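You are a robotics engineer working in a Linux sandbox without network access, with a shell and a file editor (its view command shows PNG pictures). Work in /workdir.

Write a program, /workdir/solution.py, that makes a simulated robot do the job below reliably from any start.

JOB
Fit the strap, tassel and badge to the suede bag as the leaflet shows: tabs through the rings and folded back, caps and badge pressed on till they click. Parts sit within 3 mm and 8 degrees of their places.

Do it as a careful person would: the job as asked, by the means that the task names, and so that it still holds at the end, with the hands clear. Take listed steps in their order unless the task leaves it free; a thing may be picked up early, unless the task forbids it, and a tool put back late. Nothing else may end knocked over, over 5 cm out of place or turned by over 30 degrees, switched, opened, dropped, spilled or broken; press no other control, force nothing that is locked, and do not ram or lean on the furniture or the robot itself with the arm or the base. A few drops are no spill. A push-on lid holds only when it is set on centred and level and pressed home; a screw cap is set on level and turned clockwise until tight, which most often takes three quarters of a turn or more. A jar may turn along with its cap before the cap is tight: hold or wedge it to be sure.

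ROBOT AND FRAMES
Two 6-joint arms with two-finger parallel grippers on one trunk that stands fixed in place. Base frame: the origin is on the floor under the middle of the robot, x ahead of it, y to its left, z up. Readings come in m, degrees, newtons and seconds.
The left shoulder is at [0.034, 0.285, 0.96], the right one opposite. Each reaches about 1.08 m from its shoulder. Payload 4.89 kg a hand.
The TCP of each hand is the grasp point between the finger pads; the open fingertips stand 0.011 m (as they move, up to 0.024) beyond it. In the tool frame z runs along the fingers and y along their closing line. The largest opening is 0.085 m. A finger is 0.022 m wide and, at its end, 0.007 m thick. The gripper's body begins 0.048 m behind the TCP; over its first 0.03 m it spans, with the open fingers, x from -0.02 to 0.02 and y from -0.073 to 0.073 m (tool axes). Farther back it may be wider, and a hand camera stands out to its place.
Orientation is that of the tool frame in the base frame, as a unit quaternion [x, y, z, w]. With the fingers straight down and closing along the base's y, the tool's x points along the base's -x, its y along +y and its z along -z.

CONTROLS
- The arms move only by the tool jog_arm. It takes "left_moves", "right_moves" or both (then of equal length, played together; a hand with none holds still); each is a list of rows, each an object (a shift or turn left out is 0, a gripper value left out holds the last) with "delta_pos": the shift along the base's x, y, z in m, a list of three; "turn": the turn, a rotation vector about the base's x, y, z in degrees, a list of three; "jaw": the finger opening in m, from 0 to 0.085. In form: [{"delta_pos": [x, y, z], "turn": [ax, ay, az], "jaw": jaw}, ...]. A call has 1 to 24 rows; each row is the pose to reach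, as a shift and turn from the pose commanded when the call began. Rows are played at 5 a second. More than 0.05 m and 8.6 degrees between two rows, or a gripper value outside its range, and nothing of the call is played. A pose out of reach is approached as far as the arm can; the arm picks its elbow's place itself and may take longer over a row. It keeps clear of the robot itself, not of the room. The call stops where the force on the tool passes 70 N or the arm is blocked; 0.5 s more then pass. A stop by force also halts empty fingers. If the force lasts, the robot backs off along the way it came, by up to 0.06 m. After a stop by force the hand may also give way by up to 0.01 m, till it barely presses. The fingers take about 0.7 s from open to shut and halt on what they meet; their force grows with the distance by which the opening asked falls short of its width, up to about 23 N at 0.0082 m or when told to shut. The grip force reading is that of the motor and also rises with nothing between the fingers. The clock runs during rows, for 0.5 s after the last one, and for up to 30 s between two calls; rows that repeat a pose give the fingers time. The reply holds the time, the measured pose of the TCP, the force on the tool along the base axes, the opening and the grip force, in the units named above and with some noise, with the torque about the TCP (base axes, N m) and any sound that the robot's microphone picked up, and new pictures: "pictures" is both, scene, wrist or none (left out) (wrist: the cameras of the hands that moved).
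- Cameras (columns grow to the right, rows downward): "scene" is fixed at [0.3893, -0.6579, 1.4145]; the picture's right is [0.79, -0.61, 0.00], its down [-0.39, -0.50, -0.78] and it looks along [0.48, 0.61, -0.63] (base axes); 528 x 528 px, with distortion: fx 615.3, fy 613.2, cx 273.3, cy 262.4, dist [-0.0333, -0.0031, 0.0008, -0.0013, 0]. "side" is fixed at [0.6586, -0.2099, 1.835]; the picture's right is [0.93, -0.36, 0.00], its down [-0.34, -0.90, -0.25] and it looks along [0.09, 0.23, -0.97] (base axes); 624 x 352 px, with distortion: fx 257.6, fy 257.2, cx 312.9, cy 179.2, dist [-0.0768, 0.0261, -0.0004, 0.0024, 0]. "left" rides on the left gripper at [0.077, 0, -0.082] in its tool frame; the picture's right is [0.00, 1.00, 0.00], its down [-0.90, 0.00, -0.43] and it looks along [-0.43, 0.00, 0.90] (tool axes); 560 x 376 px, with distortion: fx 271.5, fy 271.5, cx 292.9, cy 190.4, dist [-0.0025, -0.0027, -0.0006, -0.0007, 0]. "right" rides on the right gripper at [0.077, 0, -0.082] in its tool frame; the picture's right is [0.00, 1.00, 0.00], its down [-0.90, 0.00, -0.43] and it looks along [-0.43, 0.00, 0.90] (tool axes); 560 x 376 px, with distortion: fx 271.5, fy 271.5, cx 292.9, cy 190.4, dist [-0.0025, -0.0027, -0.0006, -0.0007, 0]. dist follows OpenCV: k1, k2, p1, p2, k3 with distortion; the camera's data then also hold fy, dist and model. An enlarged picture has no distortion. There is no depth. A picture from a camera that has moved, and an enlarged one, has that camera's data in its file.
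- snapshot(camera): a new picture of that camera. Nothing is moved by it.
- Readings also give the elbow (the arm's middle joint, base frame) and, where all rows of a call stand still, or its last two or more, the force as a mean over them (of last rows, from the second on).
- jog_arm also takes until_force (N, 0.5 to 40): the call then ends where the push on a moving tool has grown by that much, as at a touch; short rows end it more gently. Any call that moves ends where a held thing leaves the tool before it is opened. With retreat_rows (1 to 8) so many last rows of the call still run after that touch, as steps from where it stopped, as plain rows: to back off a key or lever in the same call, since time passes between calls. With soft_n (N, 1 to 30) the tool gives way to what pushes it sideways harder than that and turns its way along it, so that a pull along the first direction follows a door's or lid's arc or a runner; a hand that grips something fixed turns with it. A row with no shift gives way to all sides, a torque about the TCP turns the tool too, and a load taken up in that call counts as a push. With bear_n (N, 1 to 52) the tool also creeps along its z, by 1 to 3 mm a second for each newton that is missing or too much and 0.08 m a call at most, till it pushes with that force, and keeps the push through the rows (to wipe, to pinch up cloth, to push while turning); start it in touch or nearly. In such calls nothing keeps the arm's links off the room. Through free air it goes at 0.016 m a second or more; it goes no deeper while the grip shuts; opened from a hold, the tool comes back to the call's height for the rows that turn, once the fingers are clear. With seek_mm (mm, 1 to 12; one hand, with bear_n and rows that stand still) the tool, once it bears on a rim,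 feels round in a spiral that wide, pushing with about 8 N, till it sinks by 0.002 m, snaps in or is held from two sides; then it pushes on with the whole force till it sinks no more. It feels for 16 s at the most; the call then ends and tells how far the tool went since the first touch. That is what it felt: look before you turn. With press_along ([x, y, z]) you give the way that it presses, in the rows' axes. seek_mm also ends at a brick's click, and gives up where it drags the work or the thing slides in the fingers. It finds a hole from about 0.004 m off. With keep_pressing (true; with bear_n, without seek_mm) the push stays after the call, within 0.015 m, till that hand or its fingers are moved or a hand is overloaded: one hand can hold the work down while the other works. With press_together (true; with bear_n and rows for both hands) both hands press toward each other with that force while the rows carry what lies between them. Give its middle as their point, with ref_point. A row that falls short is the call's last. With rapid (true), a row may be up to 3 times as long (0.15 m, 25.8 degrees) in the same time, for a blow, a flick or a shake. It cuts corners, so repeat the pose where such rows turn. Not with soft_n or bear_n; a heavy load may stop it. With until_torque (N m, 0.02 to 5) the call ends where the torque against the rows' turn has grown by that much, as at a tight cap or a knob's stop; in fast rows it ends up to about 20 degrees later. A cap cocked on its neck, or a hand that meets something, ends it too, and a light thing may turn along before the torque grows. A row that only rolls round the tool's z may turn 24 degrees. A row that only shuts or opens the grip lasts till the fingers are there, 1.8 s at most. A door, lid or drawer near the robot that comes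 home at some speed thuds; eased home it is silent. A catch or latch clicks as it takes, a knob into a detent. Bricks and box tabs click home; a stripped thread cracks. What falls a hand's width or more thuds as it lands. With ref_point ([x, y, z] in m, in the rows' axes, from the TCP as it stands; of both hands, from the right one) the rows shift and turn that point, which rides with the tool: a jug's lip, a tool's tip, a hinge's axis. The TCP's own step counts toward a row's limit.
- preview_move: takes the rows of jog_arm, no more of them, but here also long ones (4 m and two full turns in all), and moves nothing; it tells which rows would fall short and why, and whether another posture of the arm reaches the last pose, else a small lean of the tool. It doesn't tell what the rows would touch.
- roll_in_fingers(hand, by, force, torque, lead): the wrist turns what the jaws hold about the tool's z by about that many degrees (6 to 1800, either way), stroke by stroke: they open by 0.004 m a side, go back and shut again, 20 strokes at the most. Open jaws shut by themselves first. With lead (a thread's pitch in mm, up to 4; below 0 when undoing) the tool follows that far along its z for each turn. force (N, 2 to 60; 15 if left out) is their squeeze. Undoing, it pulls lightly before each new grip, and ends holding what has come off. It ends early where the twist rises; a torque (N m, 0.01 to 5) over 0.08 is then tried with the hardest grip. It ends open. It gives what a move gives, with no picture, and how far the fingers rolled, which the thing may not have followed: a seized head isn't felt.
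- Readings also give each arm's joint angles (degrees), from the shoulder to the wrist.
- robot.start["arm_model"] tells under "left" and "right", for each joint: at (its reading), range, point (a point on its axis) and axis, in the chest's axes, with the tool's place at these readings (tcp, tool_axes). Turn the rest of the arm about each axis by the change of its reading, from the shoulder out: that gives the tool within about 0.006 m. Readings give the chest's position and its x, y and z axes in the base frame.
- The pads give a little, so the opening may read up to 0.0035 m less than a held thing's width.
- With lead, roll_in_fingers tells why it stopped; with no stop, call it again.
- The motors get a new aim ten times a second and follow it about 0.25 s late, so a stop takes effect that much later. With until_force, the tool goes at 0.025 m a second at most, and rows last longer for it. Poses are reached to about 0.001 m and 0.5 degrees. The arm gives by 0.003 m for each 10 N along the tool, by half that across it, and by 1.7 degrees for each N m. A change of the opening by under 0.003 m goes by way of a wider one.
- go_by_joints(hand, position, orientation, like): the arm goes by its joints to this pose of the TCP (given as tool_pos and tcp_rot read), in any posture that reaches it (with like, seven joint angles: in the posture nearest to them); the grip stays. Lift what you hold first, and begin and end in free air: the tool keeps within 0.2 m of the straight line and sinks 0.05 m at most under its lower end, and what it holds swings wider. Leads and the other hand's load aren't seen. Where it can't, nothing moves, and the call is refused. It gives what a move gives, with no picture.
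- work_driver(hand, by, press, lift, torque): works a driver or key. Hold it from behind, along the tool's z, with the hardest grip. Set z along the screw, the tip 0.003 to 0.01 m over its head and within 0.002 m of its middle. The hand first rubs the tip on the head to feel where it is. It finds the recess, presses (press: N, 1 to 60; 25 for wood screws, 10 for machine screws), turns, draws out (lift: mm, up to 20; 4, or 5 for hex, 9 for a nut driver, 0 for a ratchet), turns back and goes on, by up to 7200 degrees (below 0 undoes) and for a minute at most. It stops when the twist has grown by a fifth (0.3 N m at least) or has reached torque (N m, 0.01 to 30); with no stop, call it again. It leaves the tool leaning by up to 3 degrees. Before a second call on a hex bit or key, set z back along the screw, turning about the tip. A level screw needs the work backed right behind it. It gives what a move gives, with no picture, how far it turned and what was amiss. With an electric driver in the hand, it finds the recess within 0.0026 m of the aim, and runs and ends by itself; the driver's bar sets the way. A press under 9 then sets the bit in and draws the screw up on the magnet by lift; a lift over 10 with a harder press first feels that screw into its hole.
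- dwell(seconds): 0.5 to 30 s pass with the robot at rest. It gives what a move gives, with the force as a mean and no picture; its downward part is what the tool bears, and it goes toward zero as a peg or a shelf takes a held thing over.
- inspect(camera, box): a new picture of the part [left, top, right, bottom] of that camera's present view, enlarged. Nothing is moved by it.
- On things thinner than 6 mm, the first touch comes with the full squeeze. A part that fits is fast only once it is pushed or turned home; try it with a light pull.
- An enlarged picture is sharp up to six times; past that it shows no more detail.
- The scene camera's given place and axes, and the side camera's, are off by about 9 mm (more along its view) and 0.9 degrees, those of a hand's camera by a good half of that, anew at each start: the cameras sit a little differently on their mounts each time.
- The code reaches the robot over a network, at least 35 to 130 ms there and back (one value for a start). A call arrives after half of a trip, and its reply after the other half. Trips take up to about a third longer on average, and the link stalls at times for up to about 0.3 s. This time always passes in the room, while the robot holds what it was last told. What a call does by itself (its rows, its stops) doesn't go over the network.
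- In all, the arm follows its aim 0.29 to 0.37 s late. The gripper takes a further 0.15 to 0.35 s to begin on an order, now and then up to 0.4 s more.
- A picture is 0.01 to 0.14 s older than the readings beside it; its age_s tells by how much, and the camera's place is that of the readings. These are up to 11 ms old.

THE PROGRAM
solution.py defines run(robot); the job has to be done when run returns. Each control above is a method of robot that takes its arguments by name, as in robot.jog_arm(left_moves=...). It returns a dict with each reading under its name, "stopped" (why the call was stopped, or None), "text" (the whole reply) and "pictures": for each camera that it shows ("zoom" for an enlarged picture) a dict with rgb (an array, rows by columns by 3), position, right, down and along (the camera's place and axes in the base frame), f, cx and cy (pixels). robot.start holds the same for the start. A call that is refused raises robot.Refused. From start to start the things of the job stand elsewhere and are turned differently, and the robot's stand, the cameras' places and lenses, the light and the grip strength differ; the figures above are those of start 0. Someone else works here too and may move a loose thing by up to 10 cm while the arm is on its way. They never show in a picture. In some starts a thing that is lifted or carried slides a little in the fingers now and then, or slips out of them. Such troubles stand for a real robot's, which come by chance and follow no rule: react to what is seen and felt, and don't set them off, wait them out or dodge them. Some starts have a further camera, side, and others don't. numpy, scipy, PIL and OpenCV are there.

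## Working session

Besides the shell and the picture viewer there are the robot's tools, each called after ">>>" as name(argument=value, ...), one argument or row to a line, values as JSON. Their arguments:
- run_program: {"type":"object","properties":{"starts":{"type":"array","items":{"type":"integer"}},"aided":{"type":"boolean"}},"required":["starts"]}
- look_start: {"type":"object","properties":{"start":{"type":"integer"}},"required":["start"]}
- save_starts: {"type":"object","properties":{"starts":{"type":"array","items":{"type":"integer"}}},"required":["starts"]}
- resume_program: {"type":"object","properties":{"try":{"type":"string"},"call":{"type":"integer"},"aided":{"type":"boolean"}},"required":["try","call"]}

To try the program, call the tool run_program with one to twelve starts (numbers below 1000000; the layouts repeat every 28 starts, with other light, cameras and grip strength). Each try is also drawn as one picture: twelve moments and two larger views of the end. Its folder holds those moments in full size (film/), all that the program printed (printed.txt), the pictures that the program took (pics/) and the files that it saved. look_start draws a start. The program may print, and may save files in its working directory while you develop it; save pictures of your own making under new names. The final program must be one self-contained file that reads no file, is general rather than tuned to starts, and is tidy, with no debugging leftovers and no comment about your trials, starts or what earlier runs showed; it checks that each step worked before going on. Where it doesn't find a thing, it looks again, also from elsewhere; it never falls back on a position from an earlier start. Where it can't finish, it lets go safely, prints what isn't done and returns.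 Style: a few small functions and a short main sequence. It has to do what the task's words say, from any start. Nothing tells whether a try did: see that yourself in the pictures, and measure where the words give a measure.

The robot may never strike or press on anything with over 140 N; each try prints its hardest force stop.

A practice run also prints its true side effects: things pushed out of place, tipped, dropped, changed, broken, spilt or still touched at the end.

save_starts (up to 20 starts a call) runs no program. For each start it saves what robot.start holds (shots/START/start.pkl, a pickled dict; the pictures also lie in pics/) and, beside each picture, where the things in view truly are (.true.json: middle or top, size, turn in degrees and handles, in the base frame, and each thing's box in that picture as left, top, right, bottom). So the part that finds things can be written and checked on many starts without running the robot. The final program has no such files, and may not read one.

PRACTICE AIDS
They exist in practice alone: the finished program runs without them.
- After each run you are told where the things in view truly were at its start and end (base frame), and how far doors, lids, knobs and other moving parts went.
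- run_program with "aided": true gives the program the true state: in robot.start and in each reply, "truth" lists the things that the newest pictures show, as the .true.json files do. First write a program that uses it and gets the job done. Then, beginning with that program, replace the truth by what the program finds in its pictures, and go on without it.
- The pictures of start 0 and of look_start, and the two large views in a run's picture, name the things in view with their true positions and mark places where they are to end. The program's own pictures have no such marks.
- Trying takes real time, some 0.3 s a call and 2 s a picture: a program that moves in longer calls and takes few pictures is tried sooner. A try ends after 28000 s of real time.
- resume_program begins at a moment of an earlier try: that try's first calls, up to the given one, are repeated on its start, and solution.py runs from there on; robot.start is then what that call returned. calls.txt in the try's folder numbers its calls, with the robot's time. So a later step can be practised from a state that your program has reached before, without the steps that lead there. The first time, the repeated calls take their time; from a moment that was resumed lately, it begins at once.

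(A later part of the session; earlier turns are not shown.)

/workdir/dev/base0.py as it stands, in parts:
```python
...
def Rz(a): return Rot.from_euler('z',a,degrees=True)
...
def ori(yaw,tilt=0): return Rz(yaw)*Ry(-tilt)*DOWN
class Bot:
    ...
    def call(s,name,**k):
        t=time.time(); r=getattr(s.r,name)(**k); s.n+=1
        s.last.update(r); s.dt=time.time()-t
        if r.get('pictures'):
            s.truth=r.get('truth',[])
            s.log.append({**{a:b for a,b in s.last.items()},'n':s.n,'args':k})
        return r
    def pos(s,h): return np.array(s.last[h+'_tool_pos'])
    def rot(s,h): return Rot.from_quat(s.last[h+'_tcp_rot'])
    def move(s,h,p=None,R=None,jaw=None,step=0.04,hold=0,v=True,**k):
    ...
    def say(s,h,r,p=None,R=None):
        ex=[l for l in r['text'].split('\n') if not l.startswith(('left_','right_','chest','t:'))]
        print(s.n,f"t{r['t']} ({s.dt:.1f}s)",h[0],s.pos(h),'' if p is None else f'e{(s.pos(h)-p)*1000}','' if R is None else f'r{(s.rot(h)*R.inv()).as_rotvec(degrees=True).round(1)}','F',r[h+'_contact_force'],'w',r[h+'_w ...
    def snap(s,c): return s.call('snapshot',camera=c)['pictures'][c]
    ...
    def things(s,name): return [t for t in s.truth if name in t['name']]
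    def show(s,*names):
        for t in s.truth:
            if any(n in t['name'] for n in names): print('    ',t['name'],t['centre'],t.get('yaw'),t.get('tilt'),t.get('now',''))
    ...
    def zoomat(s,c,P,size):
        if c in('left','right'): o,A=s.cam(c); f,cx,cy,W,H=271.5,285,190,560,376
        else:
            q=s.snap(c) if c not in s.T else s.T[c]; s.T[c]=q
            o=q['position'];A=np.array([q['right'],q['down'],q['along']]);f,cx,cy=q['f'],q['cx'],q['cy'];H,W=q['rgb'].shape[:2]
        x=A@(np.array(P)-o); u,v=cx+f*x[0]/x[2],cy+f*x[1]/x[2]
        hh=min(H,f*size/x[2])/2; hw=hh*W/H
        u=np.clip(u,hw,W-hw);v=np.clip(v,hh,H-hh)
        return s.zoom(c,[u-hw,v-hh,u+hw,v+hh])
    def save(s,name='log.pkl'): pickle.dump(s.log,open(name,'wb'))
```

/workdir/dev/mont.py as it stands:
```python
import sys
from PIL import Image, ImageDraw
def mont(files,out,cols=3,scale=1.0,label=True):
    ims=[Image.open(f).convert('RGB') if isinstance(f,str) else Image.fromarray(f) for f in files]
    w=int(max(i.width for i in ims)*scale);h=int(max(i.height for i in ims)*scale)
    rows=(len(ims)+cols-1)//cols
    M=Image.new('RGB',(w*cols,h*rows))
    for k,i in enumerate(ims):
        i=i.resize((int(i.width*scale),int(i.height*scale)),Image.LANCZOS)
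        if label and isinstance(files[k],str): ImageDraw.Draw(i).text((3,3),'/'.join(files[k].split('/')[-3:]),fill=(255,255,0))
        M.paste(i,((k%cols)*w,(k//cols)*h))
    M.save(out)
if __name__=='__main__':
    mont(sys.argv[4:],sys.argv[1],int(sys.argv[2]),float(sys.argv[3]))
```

View /workdir/v/a.png

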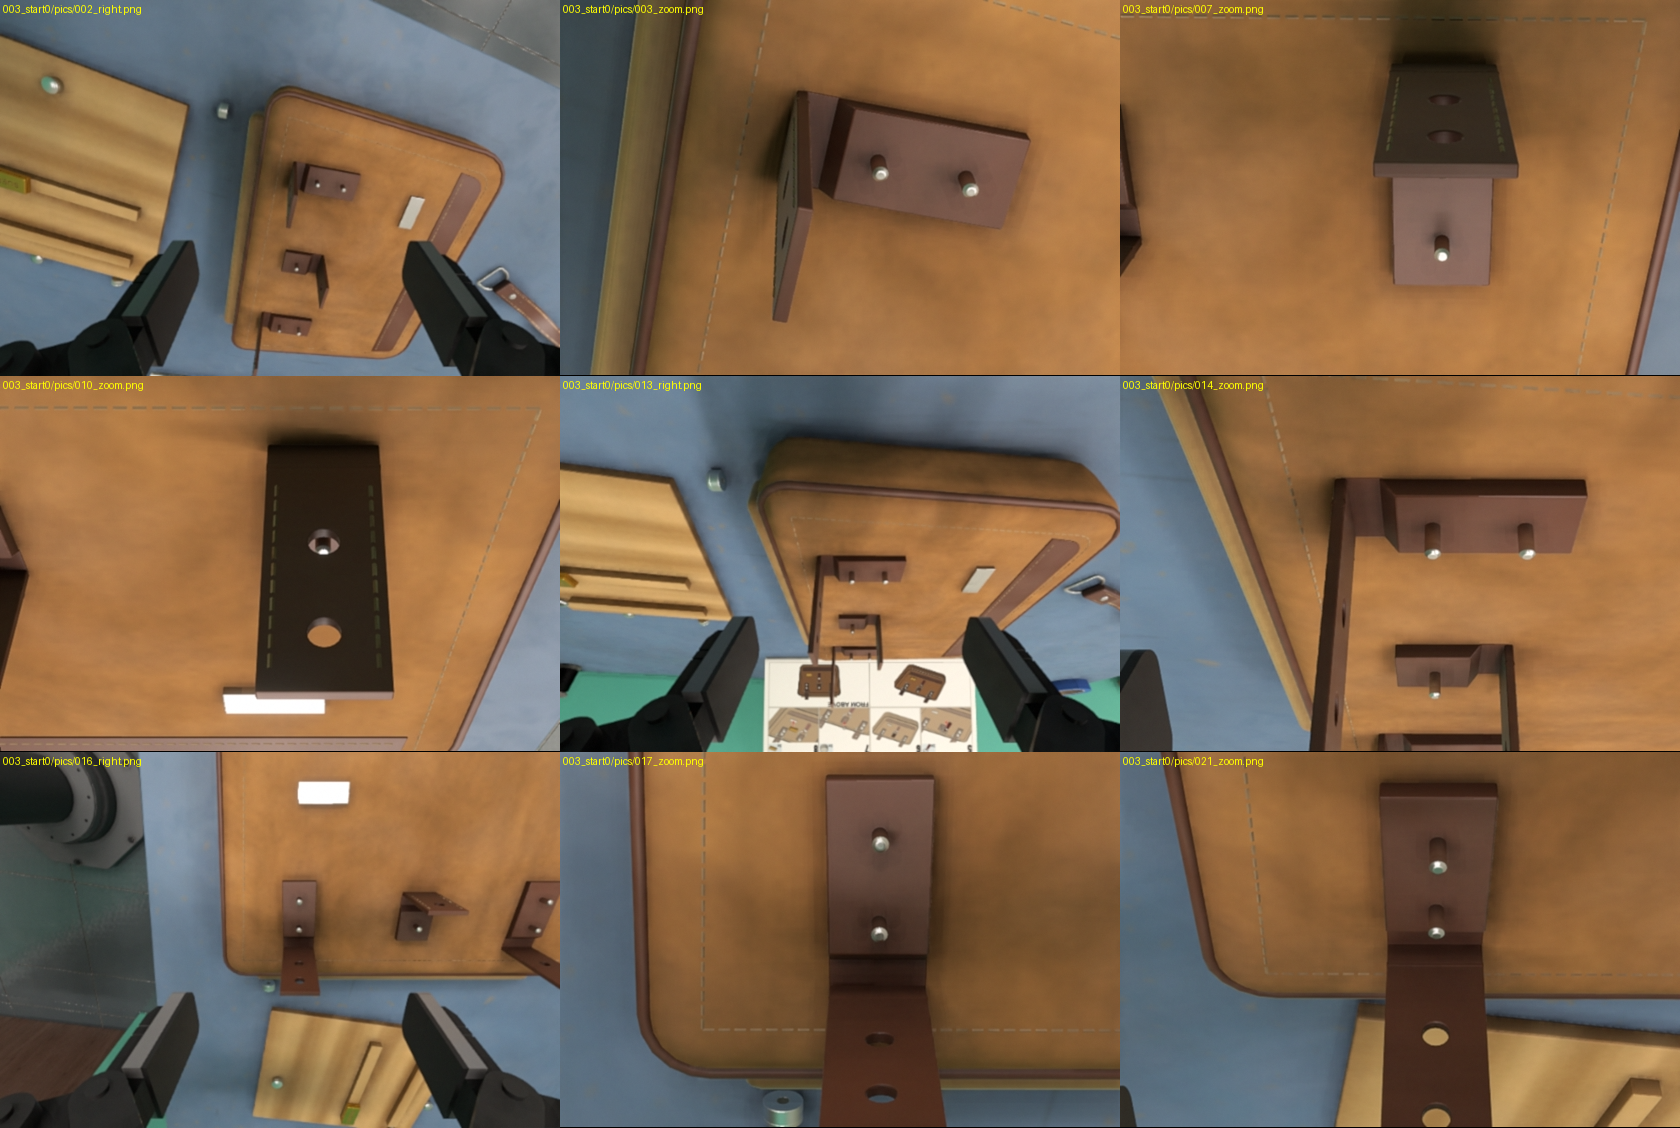

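View /workdir/v/b.png

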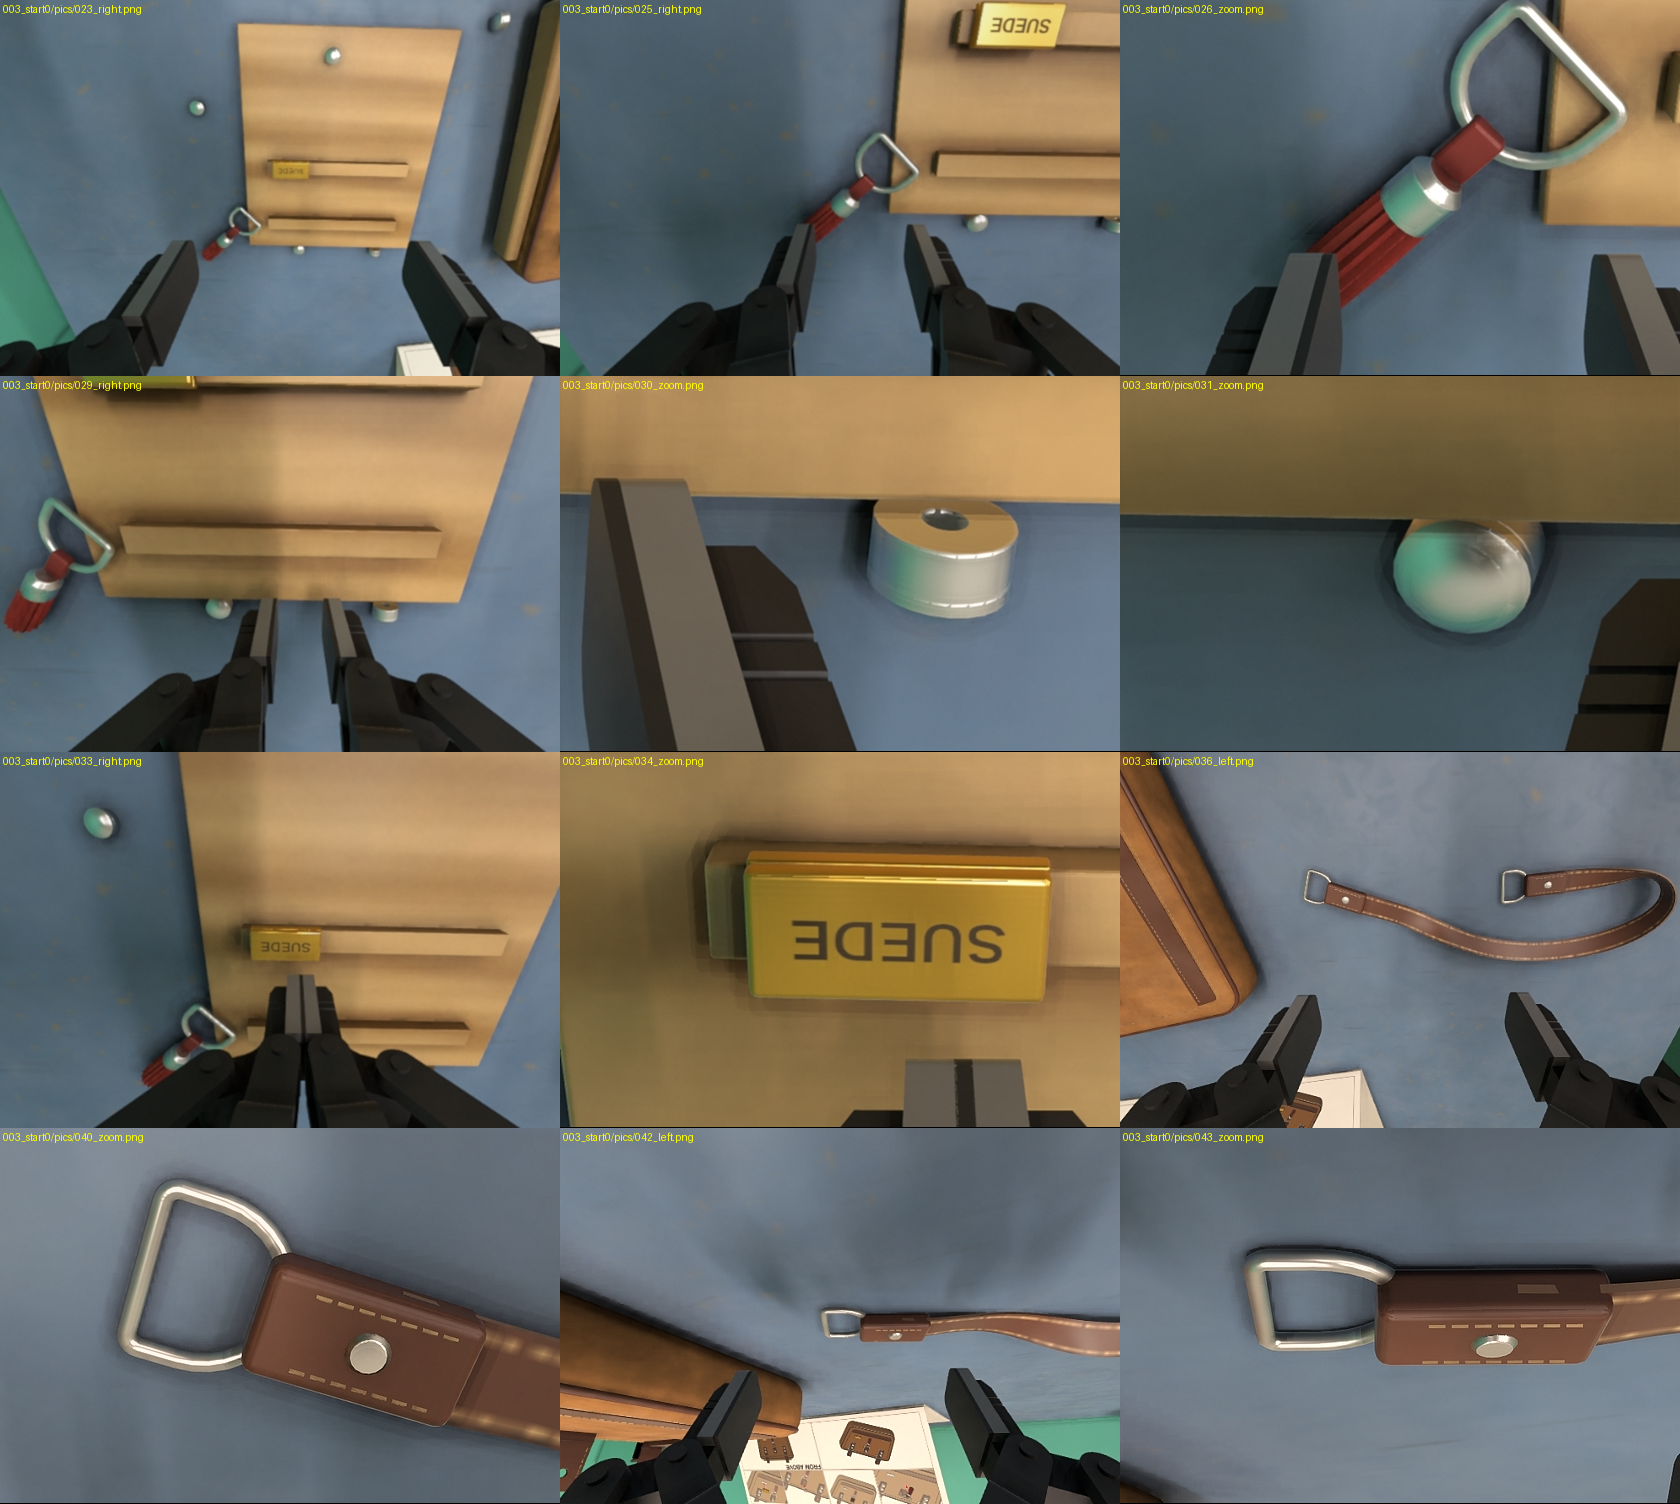

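```bash
cd /workdir; cat > dev/ba0.py <<'E'
import pickle,numpy as np
from scipy.optimize import least_squares
from scipy.spatial.transform import Rotation as Rot
np.set_printoptions(precision=2,suppress=True,linewidth=200)
L=pickle.load(open('runs/003_start0/log.pkl','rb'))
V={l['n']:list(l['pictures'].values())[0] for l in L}
LL={l['n']:l for l in L}
print(list(V))
for n in (2,3,5,6,32,35):
    l=LL[n];h=l['args']['camera'];R=Rot.from_quat(l[h+'_tcp_rot']);v=V[n]
    print(n,l['args'],R.inv().apply(v['position']-l[h+'_tool_pos'])*1000,R.inv().apply([v['right'],v['down'],v['along']]).ravel()*100,v['f'],v['cx'],v['cy'],v.get('fy'),v['rgb'].shape)
obs={3:((560,0),dict(s1=(880,173),s2=(970,190),b1=(853,110),b2=(1029,140),b3=(1001,228),b4=(835,198),t1=(812,208),t2=(787,322),t3=(798,207),t4=(773,320),f2=(1026,133))),
6:((1120,0),dict(s2=(1442,255),b2=(1490,284),b3=(1394,284),t1=(1518,177),t2=(1374,177),t3=(1518,163),t4=(1374,163))),
9:((0,376),dict(t1=(393,698),t2=(256,698),t3=(394,691),t4=(256,691),h1=(323,542),h2=(324,632))),
12:((1120,376),dict(s1=(1433,554),s2=(1528,554),b1=(1396,495),b2=(1587,496),b3=(1571,554),b4=(1399,552),f2=(1584,480),f1=(1380,479),g1=(1335,478))),
15:((560,752),dict(s1=(879,934),s2=(880,844),b1=(829,954),b2=(826,780),b3=(934,780),b4=(929,954))),
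18:((1120,752),dict(s1=(1436,933),s2=(1438,868),b1=(1386,944),b2=(1380,797),b3=(1498,797),b4=(1486,944),f2=(1382,783))),
2:((0,0),dict(s1=(318,185),s2=(344,190),m=(296,269),l1=(279,332),l2=(299,333),p1=(409,196),p2=(425,199),p3=(413,229),p4=(398,226),mt1=(328,281),mt2=(324,308))),
11:((560,376),dict(s1=(852,582),s2=(886,582),m=(852,631),p1=(977,567),p2=(995,568),p3=(977,593),p4=(961,592))),
14:((0,752),dict(s1=(299,930),s2=(299,902),m=(418,929),l1=(538,930),l2=(549,902),p1=(297,782),p2=(349,782),p3=(348,803),p4=(299,803)))}
obs[14][1].update(p2=(297,782),p3=(349,782),p4=(348,803),p1=(299,803))
names=sorted({k for o in obs.values() for k in o[1]})
cnt={k:sum(k in o[1] for o in obs.values()) for k in names}
single=[k for k in names if cnt[k]<2]; names=[k for k in names if cnt[k]>1]
def cam(v,c):
    A=np.array([v['right'],v['down'],v['along']]); return v['position']+c[:3]@A, Rot.from_rotvec(c[3:6]).as_matrix().T@A
def res(x):
    r=[]
    for n,(o,d) in obs.items():
        v=V[n];p,A=cam(v,x)
        for k,uv in d.items():
            if k in names:
                q=A@(x[6+3*names.index(k):][:3]-p); r+=[v['cx']+v['f']*q[0]/q[2]-uv[0]+o[0],v['cy']+v['f']*q[1]/q[2]-uv[1]+o[1]]
    return np.array(r)
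s=least_squares(res,np.r_[np.zeros(6),np.tile([0.72,-0.03,0.8],len(names))],loss='soft_l1',x_scale=0.001)
print(s.x[:3]*1000,np.degrees(s.x[3:6]),np.abs(s.fun).mean(),np.abs(s.fun).max())
P={k:s.x[6+3*i:][:3] for i,k in enumerate(names)}
d=P['s1']-P['l1'];yaw=np.arctan2(d[1],d[0]);print(np.degrees(yaw))
B=Rot.from_euler('z',yaw); O=np.array([0.715,-0.047,0])-B.apply([0.09,0.075,0])
for k in names: print(k,B.inv().apply(P[k]-O)*1000)
for n,(o,d) in obs.items():
    for k in single:
        if k in d:
            v=V[n];p,A=cam(v,s.x);r=np.array([(d[k][0]-o[0]-v['cx'])/v['f'],(d[k][1]-o[1]-v['cy'])/v['f'],1])@A
            p=B.inv().apply(p-O);r=B.inv().apply(r)
            ax,val={'f':(0,0.102),'g':(0,0.102),'h':(1,0.0765),'m':(2,0.839)}[k[0]]
            print(k,(p+r*(val-p[ax])/r[ax])*1000)
E
python3 dev/ba0.py
```

```text
[2, 3, 5, 6, 8, 9, 11, 12, 14, 15, 17, 18, 20, 22, 23, 25, 26, 27, 29, 30, 32, 34, 35, 37, 38]
2 {'camera': 'right'} [ 75.83  -0.11 -81.73] [ -0.12 100.    -0.01 -90.37  -0.11 -42.83 -42.84  -0.04  90.36] 271.5 292.9 190.4 271.5 (376, 560, 3)
3 {'camera': 'right', 'box': [225, 135, 387, 243]} [ 75.59  -0.3  -81.53] [ -0.11 100.01   0.02 -90.4   -0.09 -42.74 -42.74  -0.06  90.4 ] 937.8 234.5 192.3 None (375, 560, 3)
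5 {'camera': 'right'} [ 76.94  -0.61 -81.15] [ -0.11 100.    -0.08 -90.2   -0.14 -43.18 -43.18   0.03  90.19] 271.5 292.9 190.4 271.5 (376, 560, 3)
6 {'camera': 'right', 'box': [194, 123, 369, 240]} [ 76.94  -0.61 -81.15] [ -0.12 100.    -0.08 -90.2   -0.14 -43.19 -43.19   0.03  90.19] 868.4 316.2 216.0 None (375, 560, 3)
32 {'camera': 'left'} [ 76.46  -0.11 -80.75] [  0.11 100.    -0.17 -90.3    0.01 -42.94 -42.94   0.2   90.3 ] 271.5 292.9 190.4 271.5 (376, 560, 3)
35 {'camera': 'left', 'box': [202, 123, 369, 235]} [ 76.3    0.15 -81.4 ] [  0.11 100.    -0.09 -90.31   0.05 -42.94 -42.94   0.12  90.31] 909.6 304.6 225.7 None (375, 560, 3)
[-3.04  2.99  0.17] [-0.01 -0.09  0.17] 0.5693723120014008 12.380582215324239
-171.3775162650976
b1 [101.97  62.78 801.94]
b2 [101.96  18.61 801.33]
b3 [ 76.88  18.48 801.45]
b4 [ 76.84  62.78 801.52]
f2 [101.73  18.49 796.62]
l1 [-93.4   53.97 809.32]
l2 [-93.07  31.73 808.62]
m [ -2.05  53.46 808.37]
p1 [ 89.87 -32.97 797.31]
p2 [ 91.18 -44.93 799.38]
p3 [ 58.51 -44.88 800.82]
p4 [ 57.63 -32.75 798.9 ]
s1 [ 89.56  53.97 809.45]
s2 [ 89.45  31.51 809.52]
t1 [102.06  74.08 860.64]
t2 [ 76.75  73.83 860.43]
t3 [101.94  76.72 860.73]
t4 [ 76.84  76.58 860.58]
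h1 [ 89.34  76.5  825.33]
h2 [ 89.38  76.5  847.66]
f1 [102.    66.53 796.6 ]
g1 [102.    77.1  796.31]
mt1 [ 16.19  29.66 839.  ]
mt2 [-15.78  25.21 839.  ]
```

```bash
cd /workdir; sed -i "s/if not l.startswith(('left_','right_','chest','t:'))/if not l.startswith(('left_','right_','chest','t:','left joints','right joints'))/" dev/base0.py; cat > dev/e2.py <<'E'
def run(robot):
    b=Bot(robot)
    by=-171.1; B=Rz(by); O=np.array([0.715,-0.047,0])-B.apply([0.09,0.075,0])
    bag=lambda x,y,z: O+B.apply([x,y,z])
    h='left'; c=np.array([0.791,0.277,0]); ry=-19
    g=c+Rz(ry).apply([0,0.016,0])
    b.move(h,g+[0,0,0.83],ori(ry+90),jaw=0.045)
    for i in range(3): b.say(h,b.call('dwell',seconds=0.5),g+[0,0,0.83])
    b.move(h,g+[0,0,0.775],ori(ry+90))
    b.move(h,g+[0,0,0.755],until_force=3,step=0.002)
    b.say(h,b.call('dwell',seconds=0.5))
    b.move(h,g+[0,0,0.766],jaw=0.045)
    b.move(h,jaw=0.0)
    b.snap(h); b.show('ring')
    b.move(h,g+[0,0,0.93]); b.snap(h); b.show('ring')
    b.move(h,[0.75,0.1,0.95],ori(0)); b.snap('scene')
    r=b.move(h,bag(0.09,0.113,0.895),ori(by+90)); print([t for t in r['truth'] if 'ring' in t['name']]); b.snap(h); b.show('ring','tab'); b.snap('scene')
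    b.move(h,bag(0.09,0.113,0.83),until_force=5); b.snap(h);b.show('ring','tab')
    b.move(h,bag(0.09,0.118,0.815),until_force=3,step=0.002); b.snap(h);b.show('ring','tab')
    b.zoomat('scene',bag(0.09,0.075,0.8),0.2)
    b.move(h,jaw=0.045); b.snap(h);b.show('ring','tab')
    b.move(h,bag(0.09,0.118,0.9)); b.snap(h);b.show('ring','tab'); b.zoomat('scene',bag(0.09,0.075,0.8),0.2); b.snap('scene')
    b.save()
E
cat dev/base0.py dev/e2.py > solution.py
```

```text
(no output)
```

>>> run_program(
  starts=[0],
  aided=true,
)

```text
start 0: the program ran to its end; ended at 26 s after 29 calls; force stops 0; side effects: none; picture: runs/004_start0/film.png
truly, at the start (base frame, m): tan suede bag middle [0.793, 0.036, 0.775], turned -171.0 degrees; red tassel middle [0.925, -0.384, 0.752], turned -135.0 degrees; strap ring middle [0.783, 0.494, 0.745], turned 6.0 degrees; strap ring middle [0.791, 0.277, 0.745], turned -19.0 degrees; rivet cap middle [0.724, -0.269, 0.754], turned 6.0 degrees; rivet cap middle [0.772, -0.401, 0.745], turned -120.0 degrees; rivet cap middle [0.95, -0.2, 0.747], turned -92.0 degrees; rivet cap middle [0.947, -0.297, 0.745], turned -61.0 degrees; rivet cap middle [0.695, -0.124, 0.747], turned -175.0 degrees; brass badge middle [0.832, -0.307, 0.761], turned -91.0 degrees; right leather tab middle [0.715, -0.047, 0.831], turned to 0.0 degrees (shut 90.0, open 0.0); middle leather tab middle [0.797, 0.012, 0.821], turned to -0.0 degrees (shut 90.0, open 0.0)
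truly, at the end (base frame, m): tan suede bag middle [0.793, 0.036, 0.775], turned -171.0 degrees; red tassel middle [0.925, -0.384, 0.752], turned -135.0 degrees; strap ring middle [0.744, 0.358, 0.745], turned -160.0 degrees; strap ring middle [0.665, -0.126, 0.763], turned -36.0 degrees; rivet cap middle [0.724, -0.269, 0.754], turned 6.0 degrees; rivet cap middle [0.772, -0.401, 0.745], turned -120.0 degrees; rivet cap middle [0.95, -0.2, 0.747], turned -92.0 degrees; rivet cap middle [0.947, -0.297, 0.745], turned -61.0 degrees; rivet cap middle [0.695, -0.124, 0.747], turned -175.0 degrees; brass badge middle [0.832, -0.307, 0.761], turned -91.0 degrees; right leather tab middle [0.717, -0.059, 0.828], turned to -25.0 degrees (shut 90.0, open 0.0); middle leather tab middle [0.797, 0.012, 0.821], turned to 0.0 degrees (shut 90.0, open 0.0); left leather tab middle [0.893, -0.019, 0.831], turned to 0.0 degrees (shut 90.0, open 0.0); looped shoulder strap middle [0.764, 0.104, 0.785], its own corners [[0.738, 0.338, 0.746], [0.667, -0.109, 0.773], [0.685, -0.122, 0.765], [0.76, 0.347, 0.746]], 99% lying open; rivet board middle [0.82, -0.257, 0.749], turned -91.0 degrees
truly, parts that move: right leather tab turns from 90 (shut) to 0 (open) degrees: 0 at the start, -25 to 0 on the way, -25 at the end; middle leather tab turns from 90 (shut) to 0 (open) degrees: -0 at the start, -0 to -0 on the way, 0 at the end; left leather tab turns from 90 (shut) to 0 (open) degrees: 0 at the start, 0 to 0 on the way, 0 at the end
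aw': -171.0, 'tilt': 0, 'foot_top_z': [0.869, 0.881]}]
     strap ring [0.745, 0.361, 0.745] -165.0 0 
     strap ring [0.718, -0.07, 0.875] -171.0 0 
     right leather tab [0.717, -0.059, 0.828] None None -24.8
     middle leather tab [0.797, 0.012, 0.821] None None 0.0
     left leather tab [0.893, -0.019, 0.831] None None -0.0
18 t22.4 (5.0s) l [ 0.7206 -0.0856  0.8798] e[-0.279  -1.0575 49.8   ]  F [-0.1, 0.7, -0.5] w 0.024 stopped in row 1 (left hand): the force on the tool changed by as much as was asked; the commanded pose now lies on the row's line, as far along as the tool got ["stopped in row 1 (left hand): the force on the tool changed by as much as was asked; the commanded pose now lies on the row's line, as far along as the tool got"]
     strap ring [0.745, 0.359, 0.745] -166.0 0 
     strap ring [0.718, -0.07, 0.86] -171.0 1 
     right leather tab [0.717, -0.059, 0.828] None None -25.0
     middle leather tab [0.797, 0.012, 0.821] None None 0.0
     left leather tab [0.893, -0.019, 0.831] None None -0.0
20 t23.6 (3.8s) l [ 0.7212 -0.0849  0.8794] e[-0.4525  4.5823 64.4   ]  F [-0.3, 0.8, 0.1] w 0.024 stopped in row 3 (left hand): the force on the tool changed by as much as was asked; the commanded pose now lies on the row's line, as far along as the tool got ["stopped in row 3 (left hand): the force on the tool changed by as much as was asked; the commanded pose now lies on the row's line, as far along as the tool got"]
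     strap ring [0.745, 0.359, 0.745] -166.0 0 
     strap ring [0.719, -0.069, 0.859] -171.0 1 
     right leather tab [0.717, -0.059, 0.828] None None -25.0
     middle leather tab [0.797, 0.012, 0.821] None None 0.0
     left leather tab [0.893, -0.019, 0.831] None None -0.0
24 t25.3 (3.6s) l [ 0.7205 -0.084   0.8795]   F [0.0, 0.0, -0.6] w 0.0449 None ['heard: thud']
     strap ring [0.744, 0.358, 0.745] -160.0 0 
     strap ring [0.665, -0.126, 0.763] -36.0 31 
     right leather tab [0.717, -0.059, 0.828] None None -25.0
     middle leather tab [0.797, 0.012, 0.821] None None 0.0
     left leather tab [0.893, -0.019, 0.831] None None 0.0
26 t26.3 (1.6s) l [ 0.7213 -0.0894  0.8995] e[-0.3525  0.0823 -0.5   ]  F [-0.6, -0.3, 0.7] w 0.0449 None []
     strap ring [0.744, 0.358, 0.745] -160.0 0 
     strap ring [0.665, -0.126, 0.763] -36.0 31 
     right leather tab [0.717, -0.059, 0.828] None None -25.0
     middle leather tab [0.797, 0.012, 0.821] None None 0.0
     left leather tab [0.893, -0.019, 0.831] None None 0.0
```

```bash
cd /workdir; d=$(ls -d runs/* | tail -1); cat $d/printed.txt; python3 dev/mont.py v/a.png 4 0.75 $(ls $d/pics/*.png | grep -v 000_)
```

```text
1 t2.9 (3.2s) l [0.798  0.2929 0.8313] e[1.7909 0.7717 1.3   ] r[0. 0. 0.] F [0.8, 0.1, -0.4] w 0.0451 None []
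2 t4.0 (1.0s) l [0.7981 0.2928 0.8309] e[1.8909 0.6717 0.9   ]  F [0.1, 0.6, -1.0] w 0.0451 None []
3 t5.0 (1.2s) l [0.7981 0.2928 0.8309] e[1.8909 0.6717 0.9   ]  F [-0.3, -0.2, -0.4] w 0.0451 None []
4 t6.1 (1.5s) l [0.7982 0.2929 0.8309] e[1.9909 0.7717 0.9   ]  F [0.4, 0.6, 0.3] w 0.0451 None []
5 t7.2 (1.6s) l [0.7943 0.2913 0.7749] e[-1.9091 -0.8283 -0.1   ] r[-0.1 -0.1  0. ] F [-0.5, 0.6, -0.3] w 0.0451 None []
6 t9.5 (5.5s) l [0.7955 0.2928 0.7617] e[-0.7091  0.6717  6.7   ]  F [-0.5, 0.3, 1.0] w 0.0451 stopped in row 9 (left hand): the force on the tool changed by as much as was asked; the commanded pose now lies on the row's line, as far along as the tool got ["stopped in row 9 (left hand): the force on the tool changed by as much as was asked; the commanded pose now lies on the row's line, as far along as the tool got"]
7 t10.6 (1.2s) l [0.7955 0.2928 0.7617]   F [-1.0, -0.2, -0.3] w 0.0451 None []
8 t11.5 (2.0s) l [0.7961 0.2921 0.7659] e[-0.1091 -0.0283 -0.1   ]  F [-0.5, 1.0, -0.5] w 0.0451 None []
9 t13.4 (4.9s) l [0.7961 0.2921 0.7659]   F [-0.2, -0.1, 0.2] w 0.024 None []
     strap ring [0.783, 0.494, 0.745] 6.0 0 
     strap ring [0.791, 0.277, 0.745] -19.0 0 
11 t15.2 (5.6s) l [0.7975 0.2918 0.9306] e[ 1.2909 -0.3283  0.6   ]  F [-0.7, 0.6, -1.2] w 0.024 None []
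     strap ring [0.794, 0.496, 0.757] -6.0 75 
     strap ring [0.792, 0.277, 0.91] -19.0 0 
13 t17.9 (6.9s) l [0.7492 0.0997 0.9497] e[-0.8 -0.3 -0.3] r[-0.1  0.1  0. ] F [-0.5, 1.2, -0.8] w 0.024 None []
15 t20.6 (9.0s) l [ 0.7206 -0.0856  0.8953] e[-0.279  -1.0575  0.3   ] r[ 0.  -0.2 -0.1] F [-0.3, -0.6, -0.4] w 0.024 None []
[{'name': 'strap ring', 'centre': [0.745, 0.361, 0.745], 'size': [0.04, 0.068, 0.012], 'yaw': -165.0, 'tilt': 0, 'foot_top_z': [0.739, 0.751]}, {'name': 'strap ring', 'centre': [0.718, -0.07, 0.875], 'size': [0.04, 0.068, 0.012], 'yaw': -171.0, 'tilt': 0, 'foot_top_z': [0.869, 0.881]}]
     strap ring [0.745, 0.361, 0.745] -165.0 0 
     strap ring [0.718, -0.07, 0.875] -171.0 0 
     right leather tab [0.717, -0.059, 0.828] None None -24.8
     middle leather tab [0.797, 0.012, 0.821] None None 0.0
     left leather tab [0.893, -0.019, 0.831] None None -0.0
18 t22.4 (5.0s) l [ 0.7206 -0.0856  0.8798] e[-0.279  -1.0575 49.8   ]  F [-0.1, 0.7, -0.5] w 0.024 stopped in row 1 (left hand): the force on the tool changed by as much as was asked; the commanded pose now lies on the row's line, as far along as the tool got ["stopped in row 1 (left hand): the force on the tool changed by as much as was asked; the commanded pose now lies on the row's line, as far along as the tool got"]
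     strap ring [0.745, 0.359, 0.745] -166.0 0 
     strap ring [0.718, -0.07, 0.86] -171.0 1 
     right leather tab [0.717, -0.059, 0.828] None None -25.0
     middle leather tab [0.797, 0.012, 0.821] None None 0.0
     left leather tab [0.893, -0.019, 0.831] None None -0.0
20 t23.6 (3.8s) l [ 0.7212 -0.0849  0.8794] e[-0.4525  4.5823 64.4   ]  F [-0.3, 0.8, 0.1] w 0.024 stopped in row 3 (left hand): the force on the tool changed by as much as was asked; the commanded pose now lies on the row's line, as far along as the tool got ["stopped in row 3 (left hand): the force on the tool changed by as much as was asked; the commanded pose now lies on the row's line, as far along as the tool got"]
     strap ring [0.745, 0.359, 0.745] -166.0 0 
     strap ring [0.719, -0.069, 0.859] -171.0 1 
     right leather tab [0.717, -0.059, 0.828] None None -25.0
     middle leather tab [0.797, 0.012, 0.821] None None 0.0
     left leather tab [0.893, -0.019, 0.831] None None -0.0
24 t25.3 (3.6s) l [ 0.7205 -0.084   0.8795]   F [0.0, 0.0, -0.6] w 0.0449 None ['heard: thud']
     strap ring [0.744, 0.358, 0.745] -160.0 0 
     strap ring [0.665, -0.126, 0.763] -36.0 31 
     right leather tab [0.717, -0.059, 0.828] None None -25.0
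     middle leather tab [0.797, 0.012, 0.821] None None 0.0
     left leather tab [0.893, -0.019, 0.831] None None 0.0
26 t26.3 (1.6s) l [ 0.7213 -0.0894  0.8995] e[-0.3525  0.0823 -0.5   ]  F [-0.6, -0.3, 0.7] w 0.0449 None []
     strap ring [0.744, 0.358, 0.745] -160.0 0 
     strap ring [0.665, -0.126, 0.763] -36.0 31 
     right leather tab [0.717, -0.059, 0.828] None None -25.0
     middle leather tab [0.797, 0.012, 0.821] None None 0.0
     left leather tab [0.893, -0.019, 0.831] None None 0.0
```

View /workdir/v/a.png

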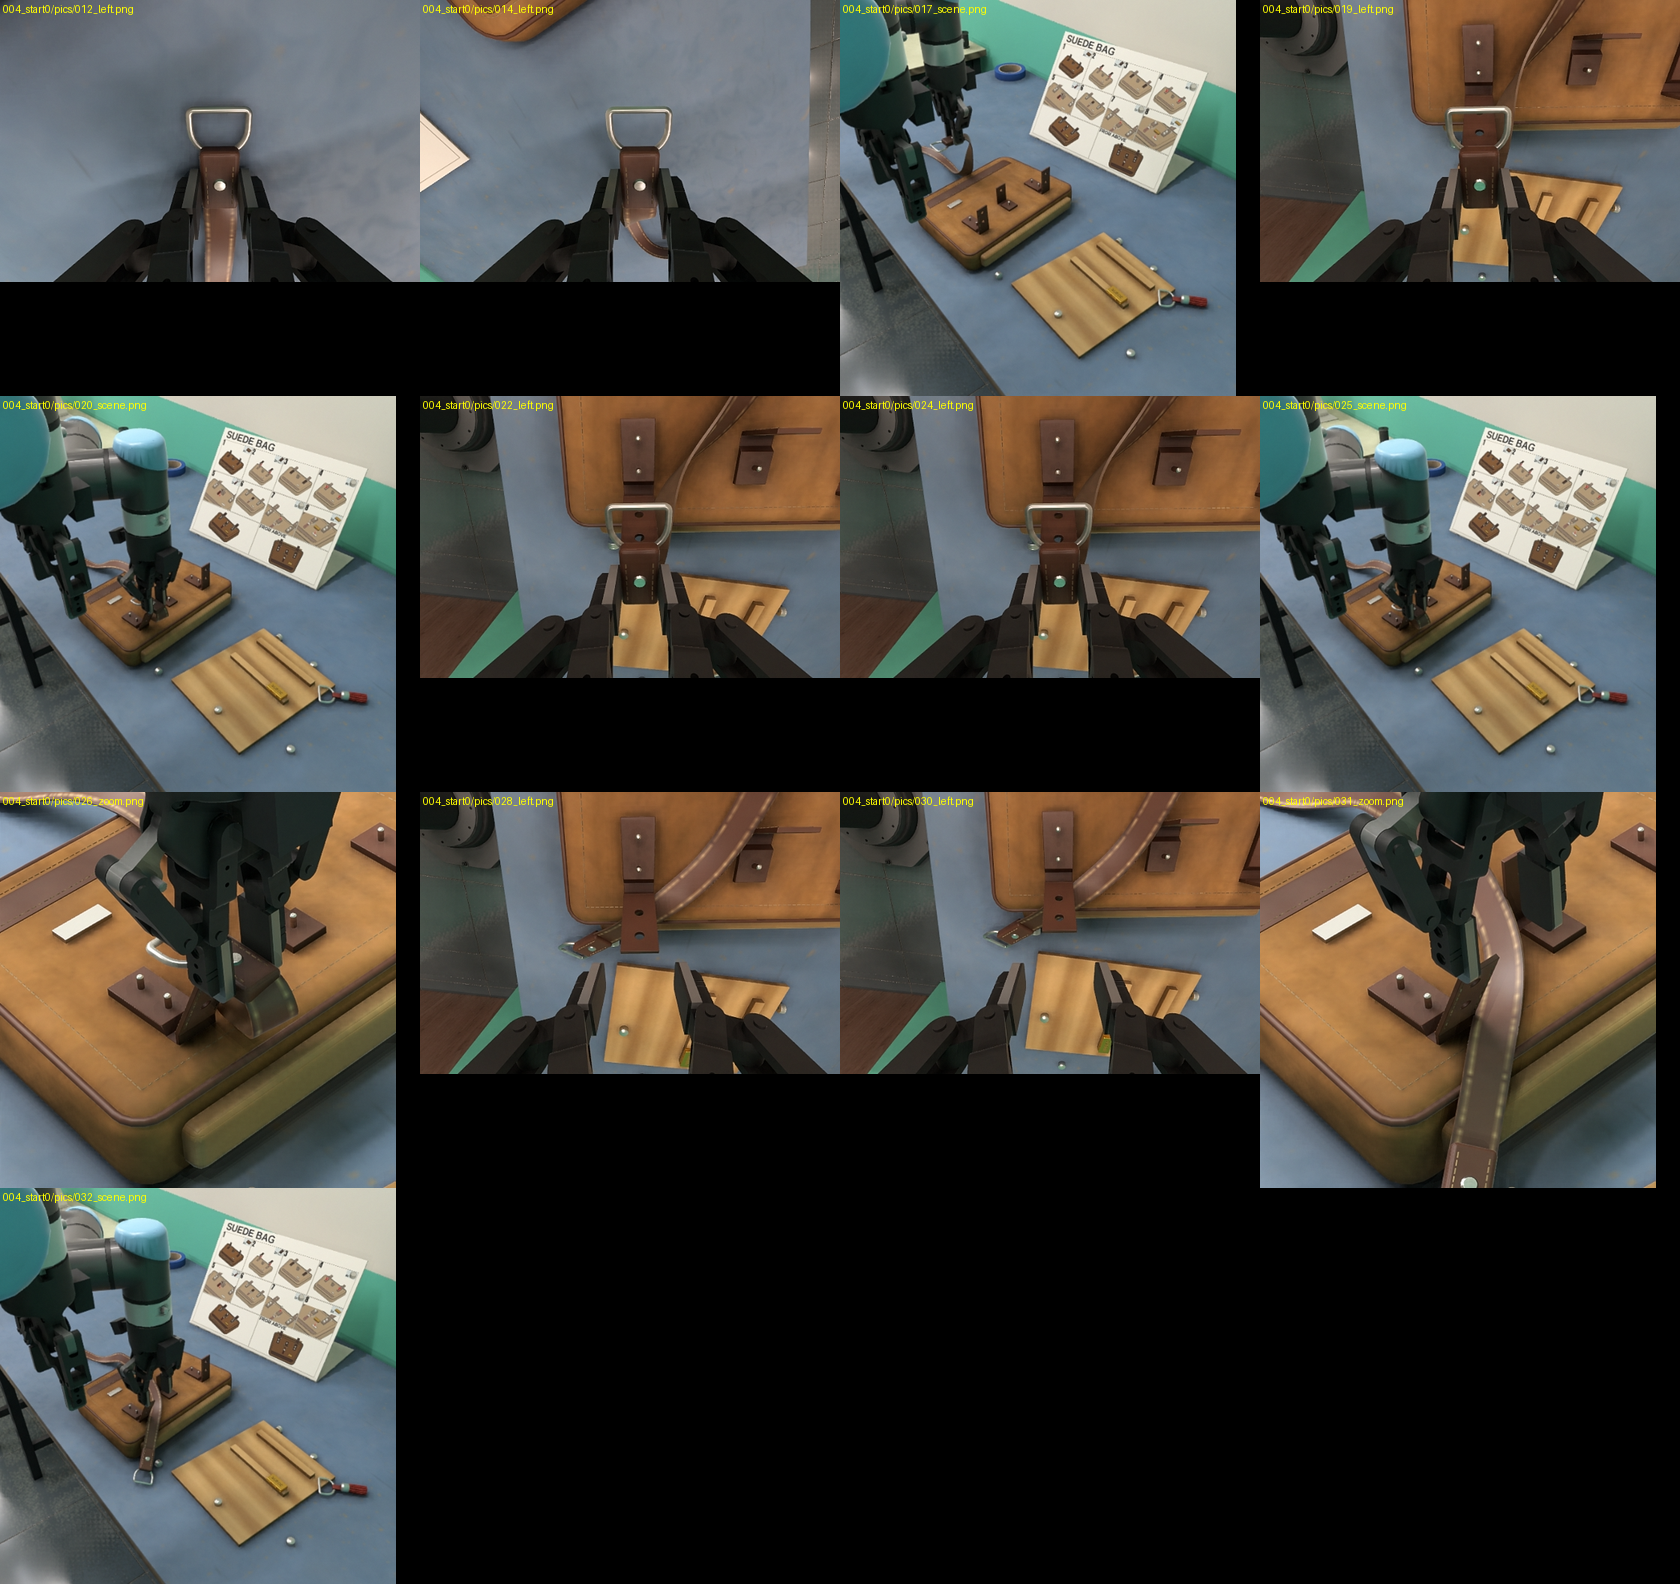

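```bash
cd /workdir; sed -i "s/,r\['stopped'\],ex)/,[e[:150] for e in ex])/" dev/base0.py; cat > dev/e3.py <<'E'
def run(robot):
    b=Bot(robot); print(time.ctime())
    t=b.things('bag')[0]; print(t)
    by=t['yaw']; B=Rz(by); O=np.array(t['centre'])*[1,1,0]-B.apply([0,0.005,0])
    bag=lambda x,y,z: O+B.apply([x,y,z])
    t=min(b.things('ring'),key=lambda t:t['centre'][0])
    h='left'; c=np.array(t['centre'])*[1,1,0]; ry=t['yaw']
    def show():
        for t in b.last['truth']:
            if any(n in t['name'] for n in ('ring','left l','bag')): print('    ',t['name'],(B.inv().apply(t['centre']-O)*1000).round(1),t.get('yaw',by)-by,t.get('tilt'),t.get('now',''),end=';')
        print()
    g=c+Rz(ry).apply([0,0.016,0])
    b.move(h,g+[0,0,0.80],ori(ry+90),jaw=0.045)
    b.move(h,g+[0,0,0.766],ori(ry+90))
    b.move(h,jaw=0.0)
    b.move(h,g+[0,0,0.89])
    b.move(h,bag(-0.09,0.113,0.895),ori(by+90)); b.snap(h); show()
    b.move(h,bag(-0.09,0.113,0.85));  show()
    b.move(h,bag(-0.09,0.118,0.83));  show()
    b.move(h,bag(-0.09,0.118,0.815),until_force=5,step=0.002); b.snap(h); show()
    b.move(h,jaw=0.045); show()
    b.move(h,bag(-0.09,0.118,0.9)); b.snap(h);show(); b.zoomat('scene',bag(-0.09,0.075,0.8),0.25)
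    # fold
    b.move(h,bag(-0.09,0.105,0.9),jaw=0.009)
    b.move(h,bag(-0.09,0.105,0.865)); show()
    b.move(h,bag(-0.09,0.075,0.86),step=0.01); show();b.zoomat('scene',bag(-0.09,0.075,0.8),0.25)
    b.move(h,bag(-0.09,0.055,0.845),step=0.01); show()
    b.move(h,bag(-0.09,0.042,0.835),step=0.005); show();b.snap(h)
    b.move(h,bag(-0.09,0.042,0.82),step=0.002,until_force=10); show();b.zoomat('scene',bag(-0.09,0.075,0.8),0.25)
    b.move(h,bag(-0.09,0.06,0.9)); show(); b.snap(h);b.zoomat('scene',bag(-0.09,0.075,0.8),0.25)
    b.call('dwell',seconds=2); show()
    # push bag
    b.move(h,bag(-0.18,0.0,0.9),ori(by+90),jaw=0)
    b.move(h,bag(-0.18,0.0,0.79)); show()
    b.move(h,bag(-0.16,0.0,0.79),until_force=15); show()
    b.move(h,bag(-0.15,0.0,0.79),until_force=15); show()
    b.move(h,bag(-0.20,0.0,0.9)); show()
    print(time.ctime())
    b.save()
    print(' '*2000)
E
cat dev/base0.py dev/e3.py > solution.py
```

```text
(no output)
```

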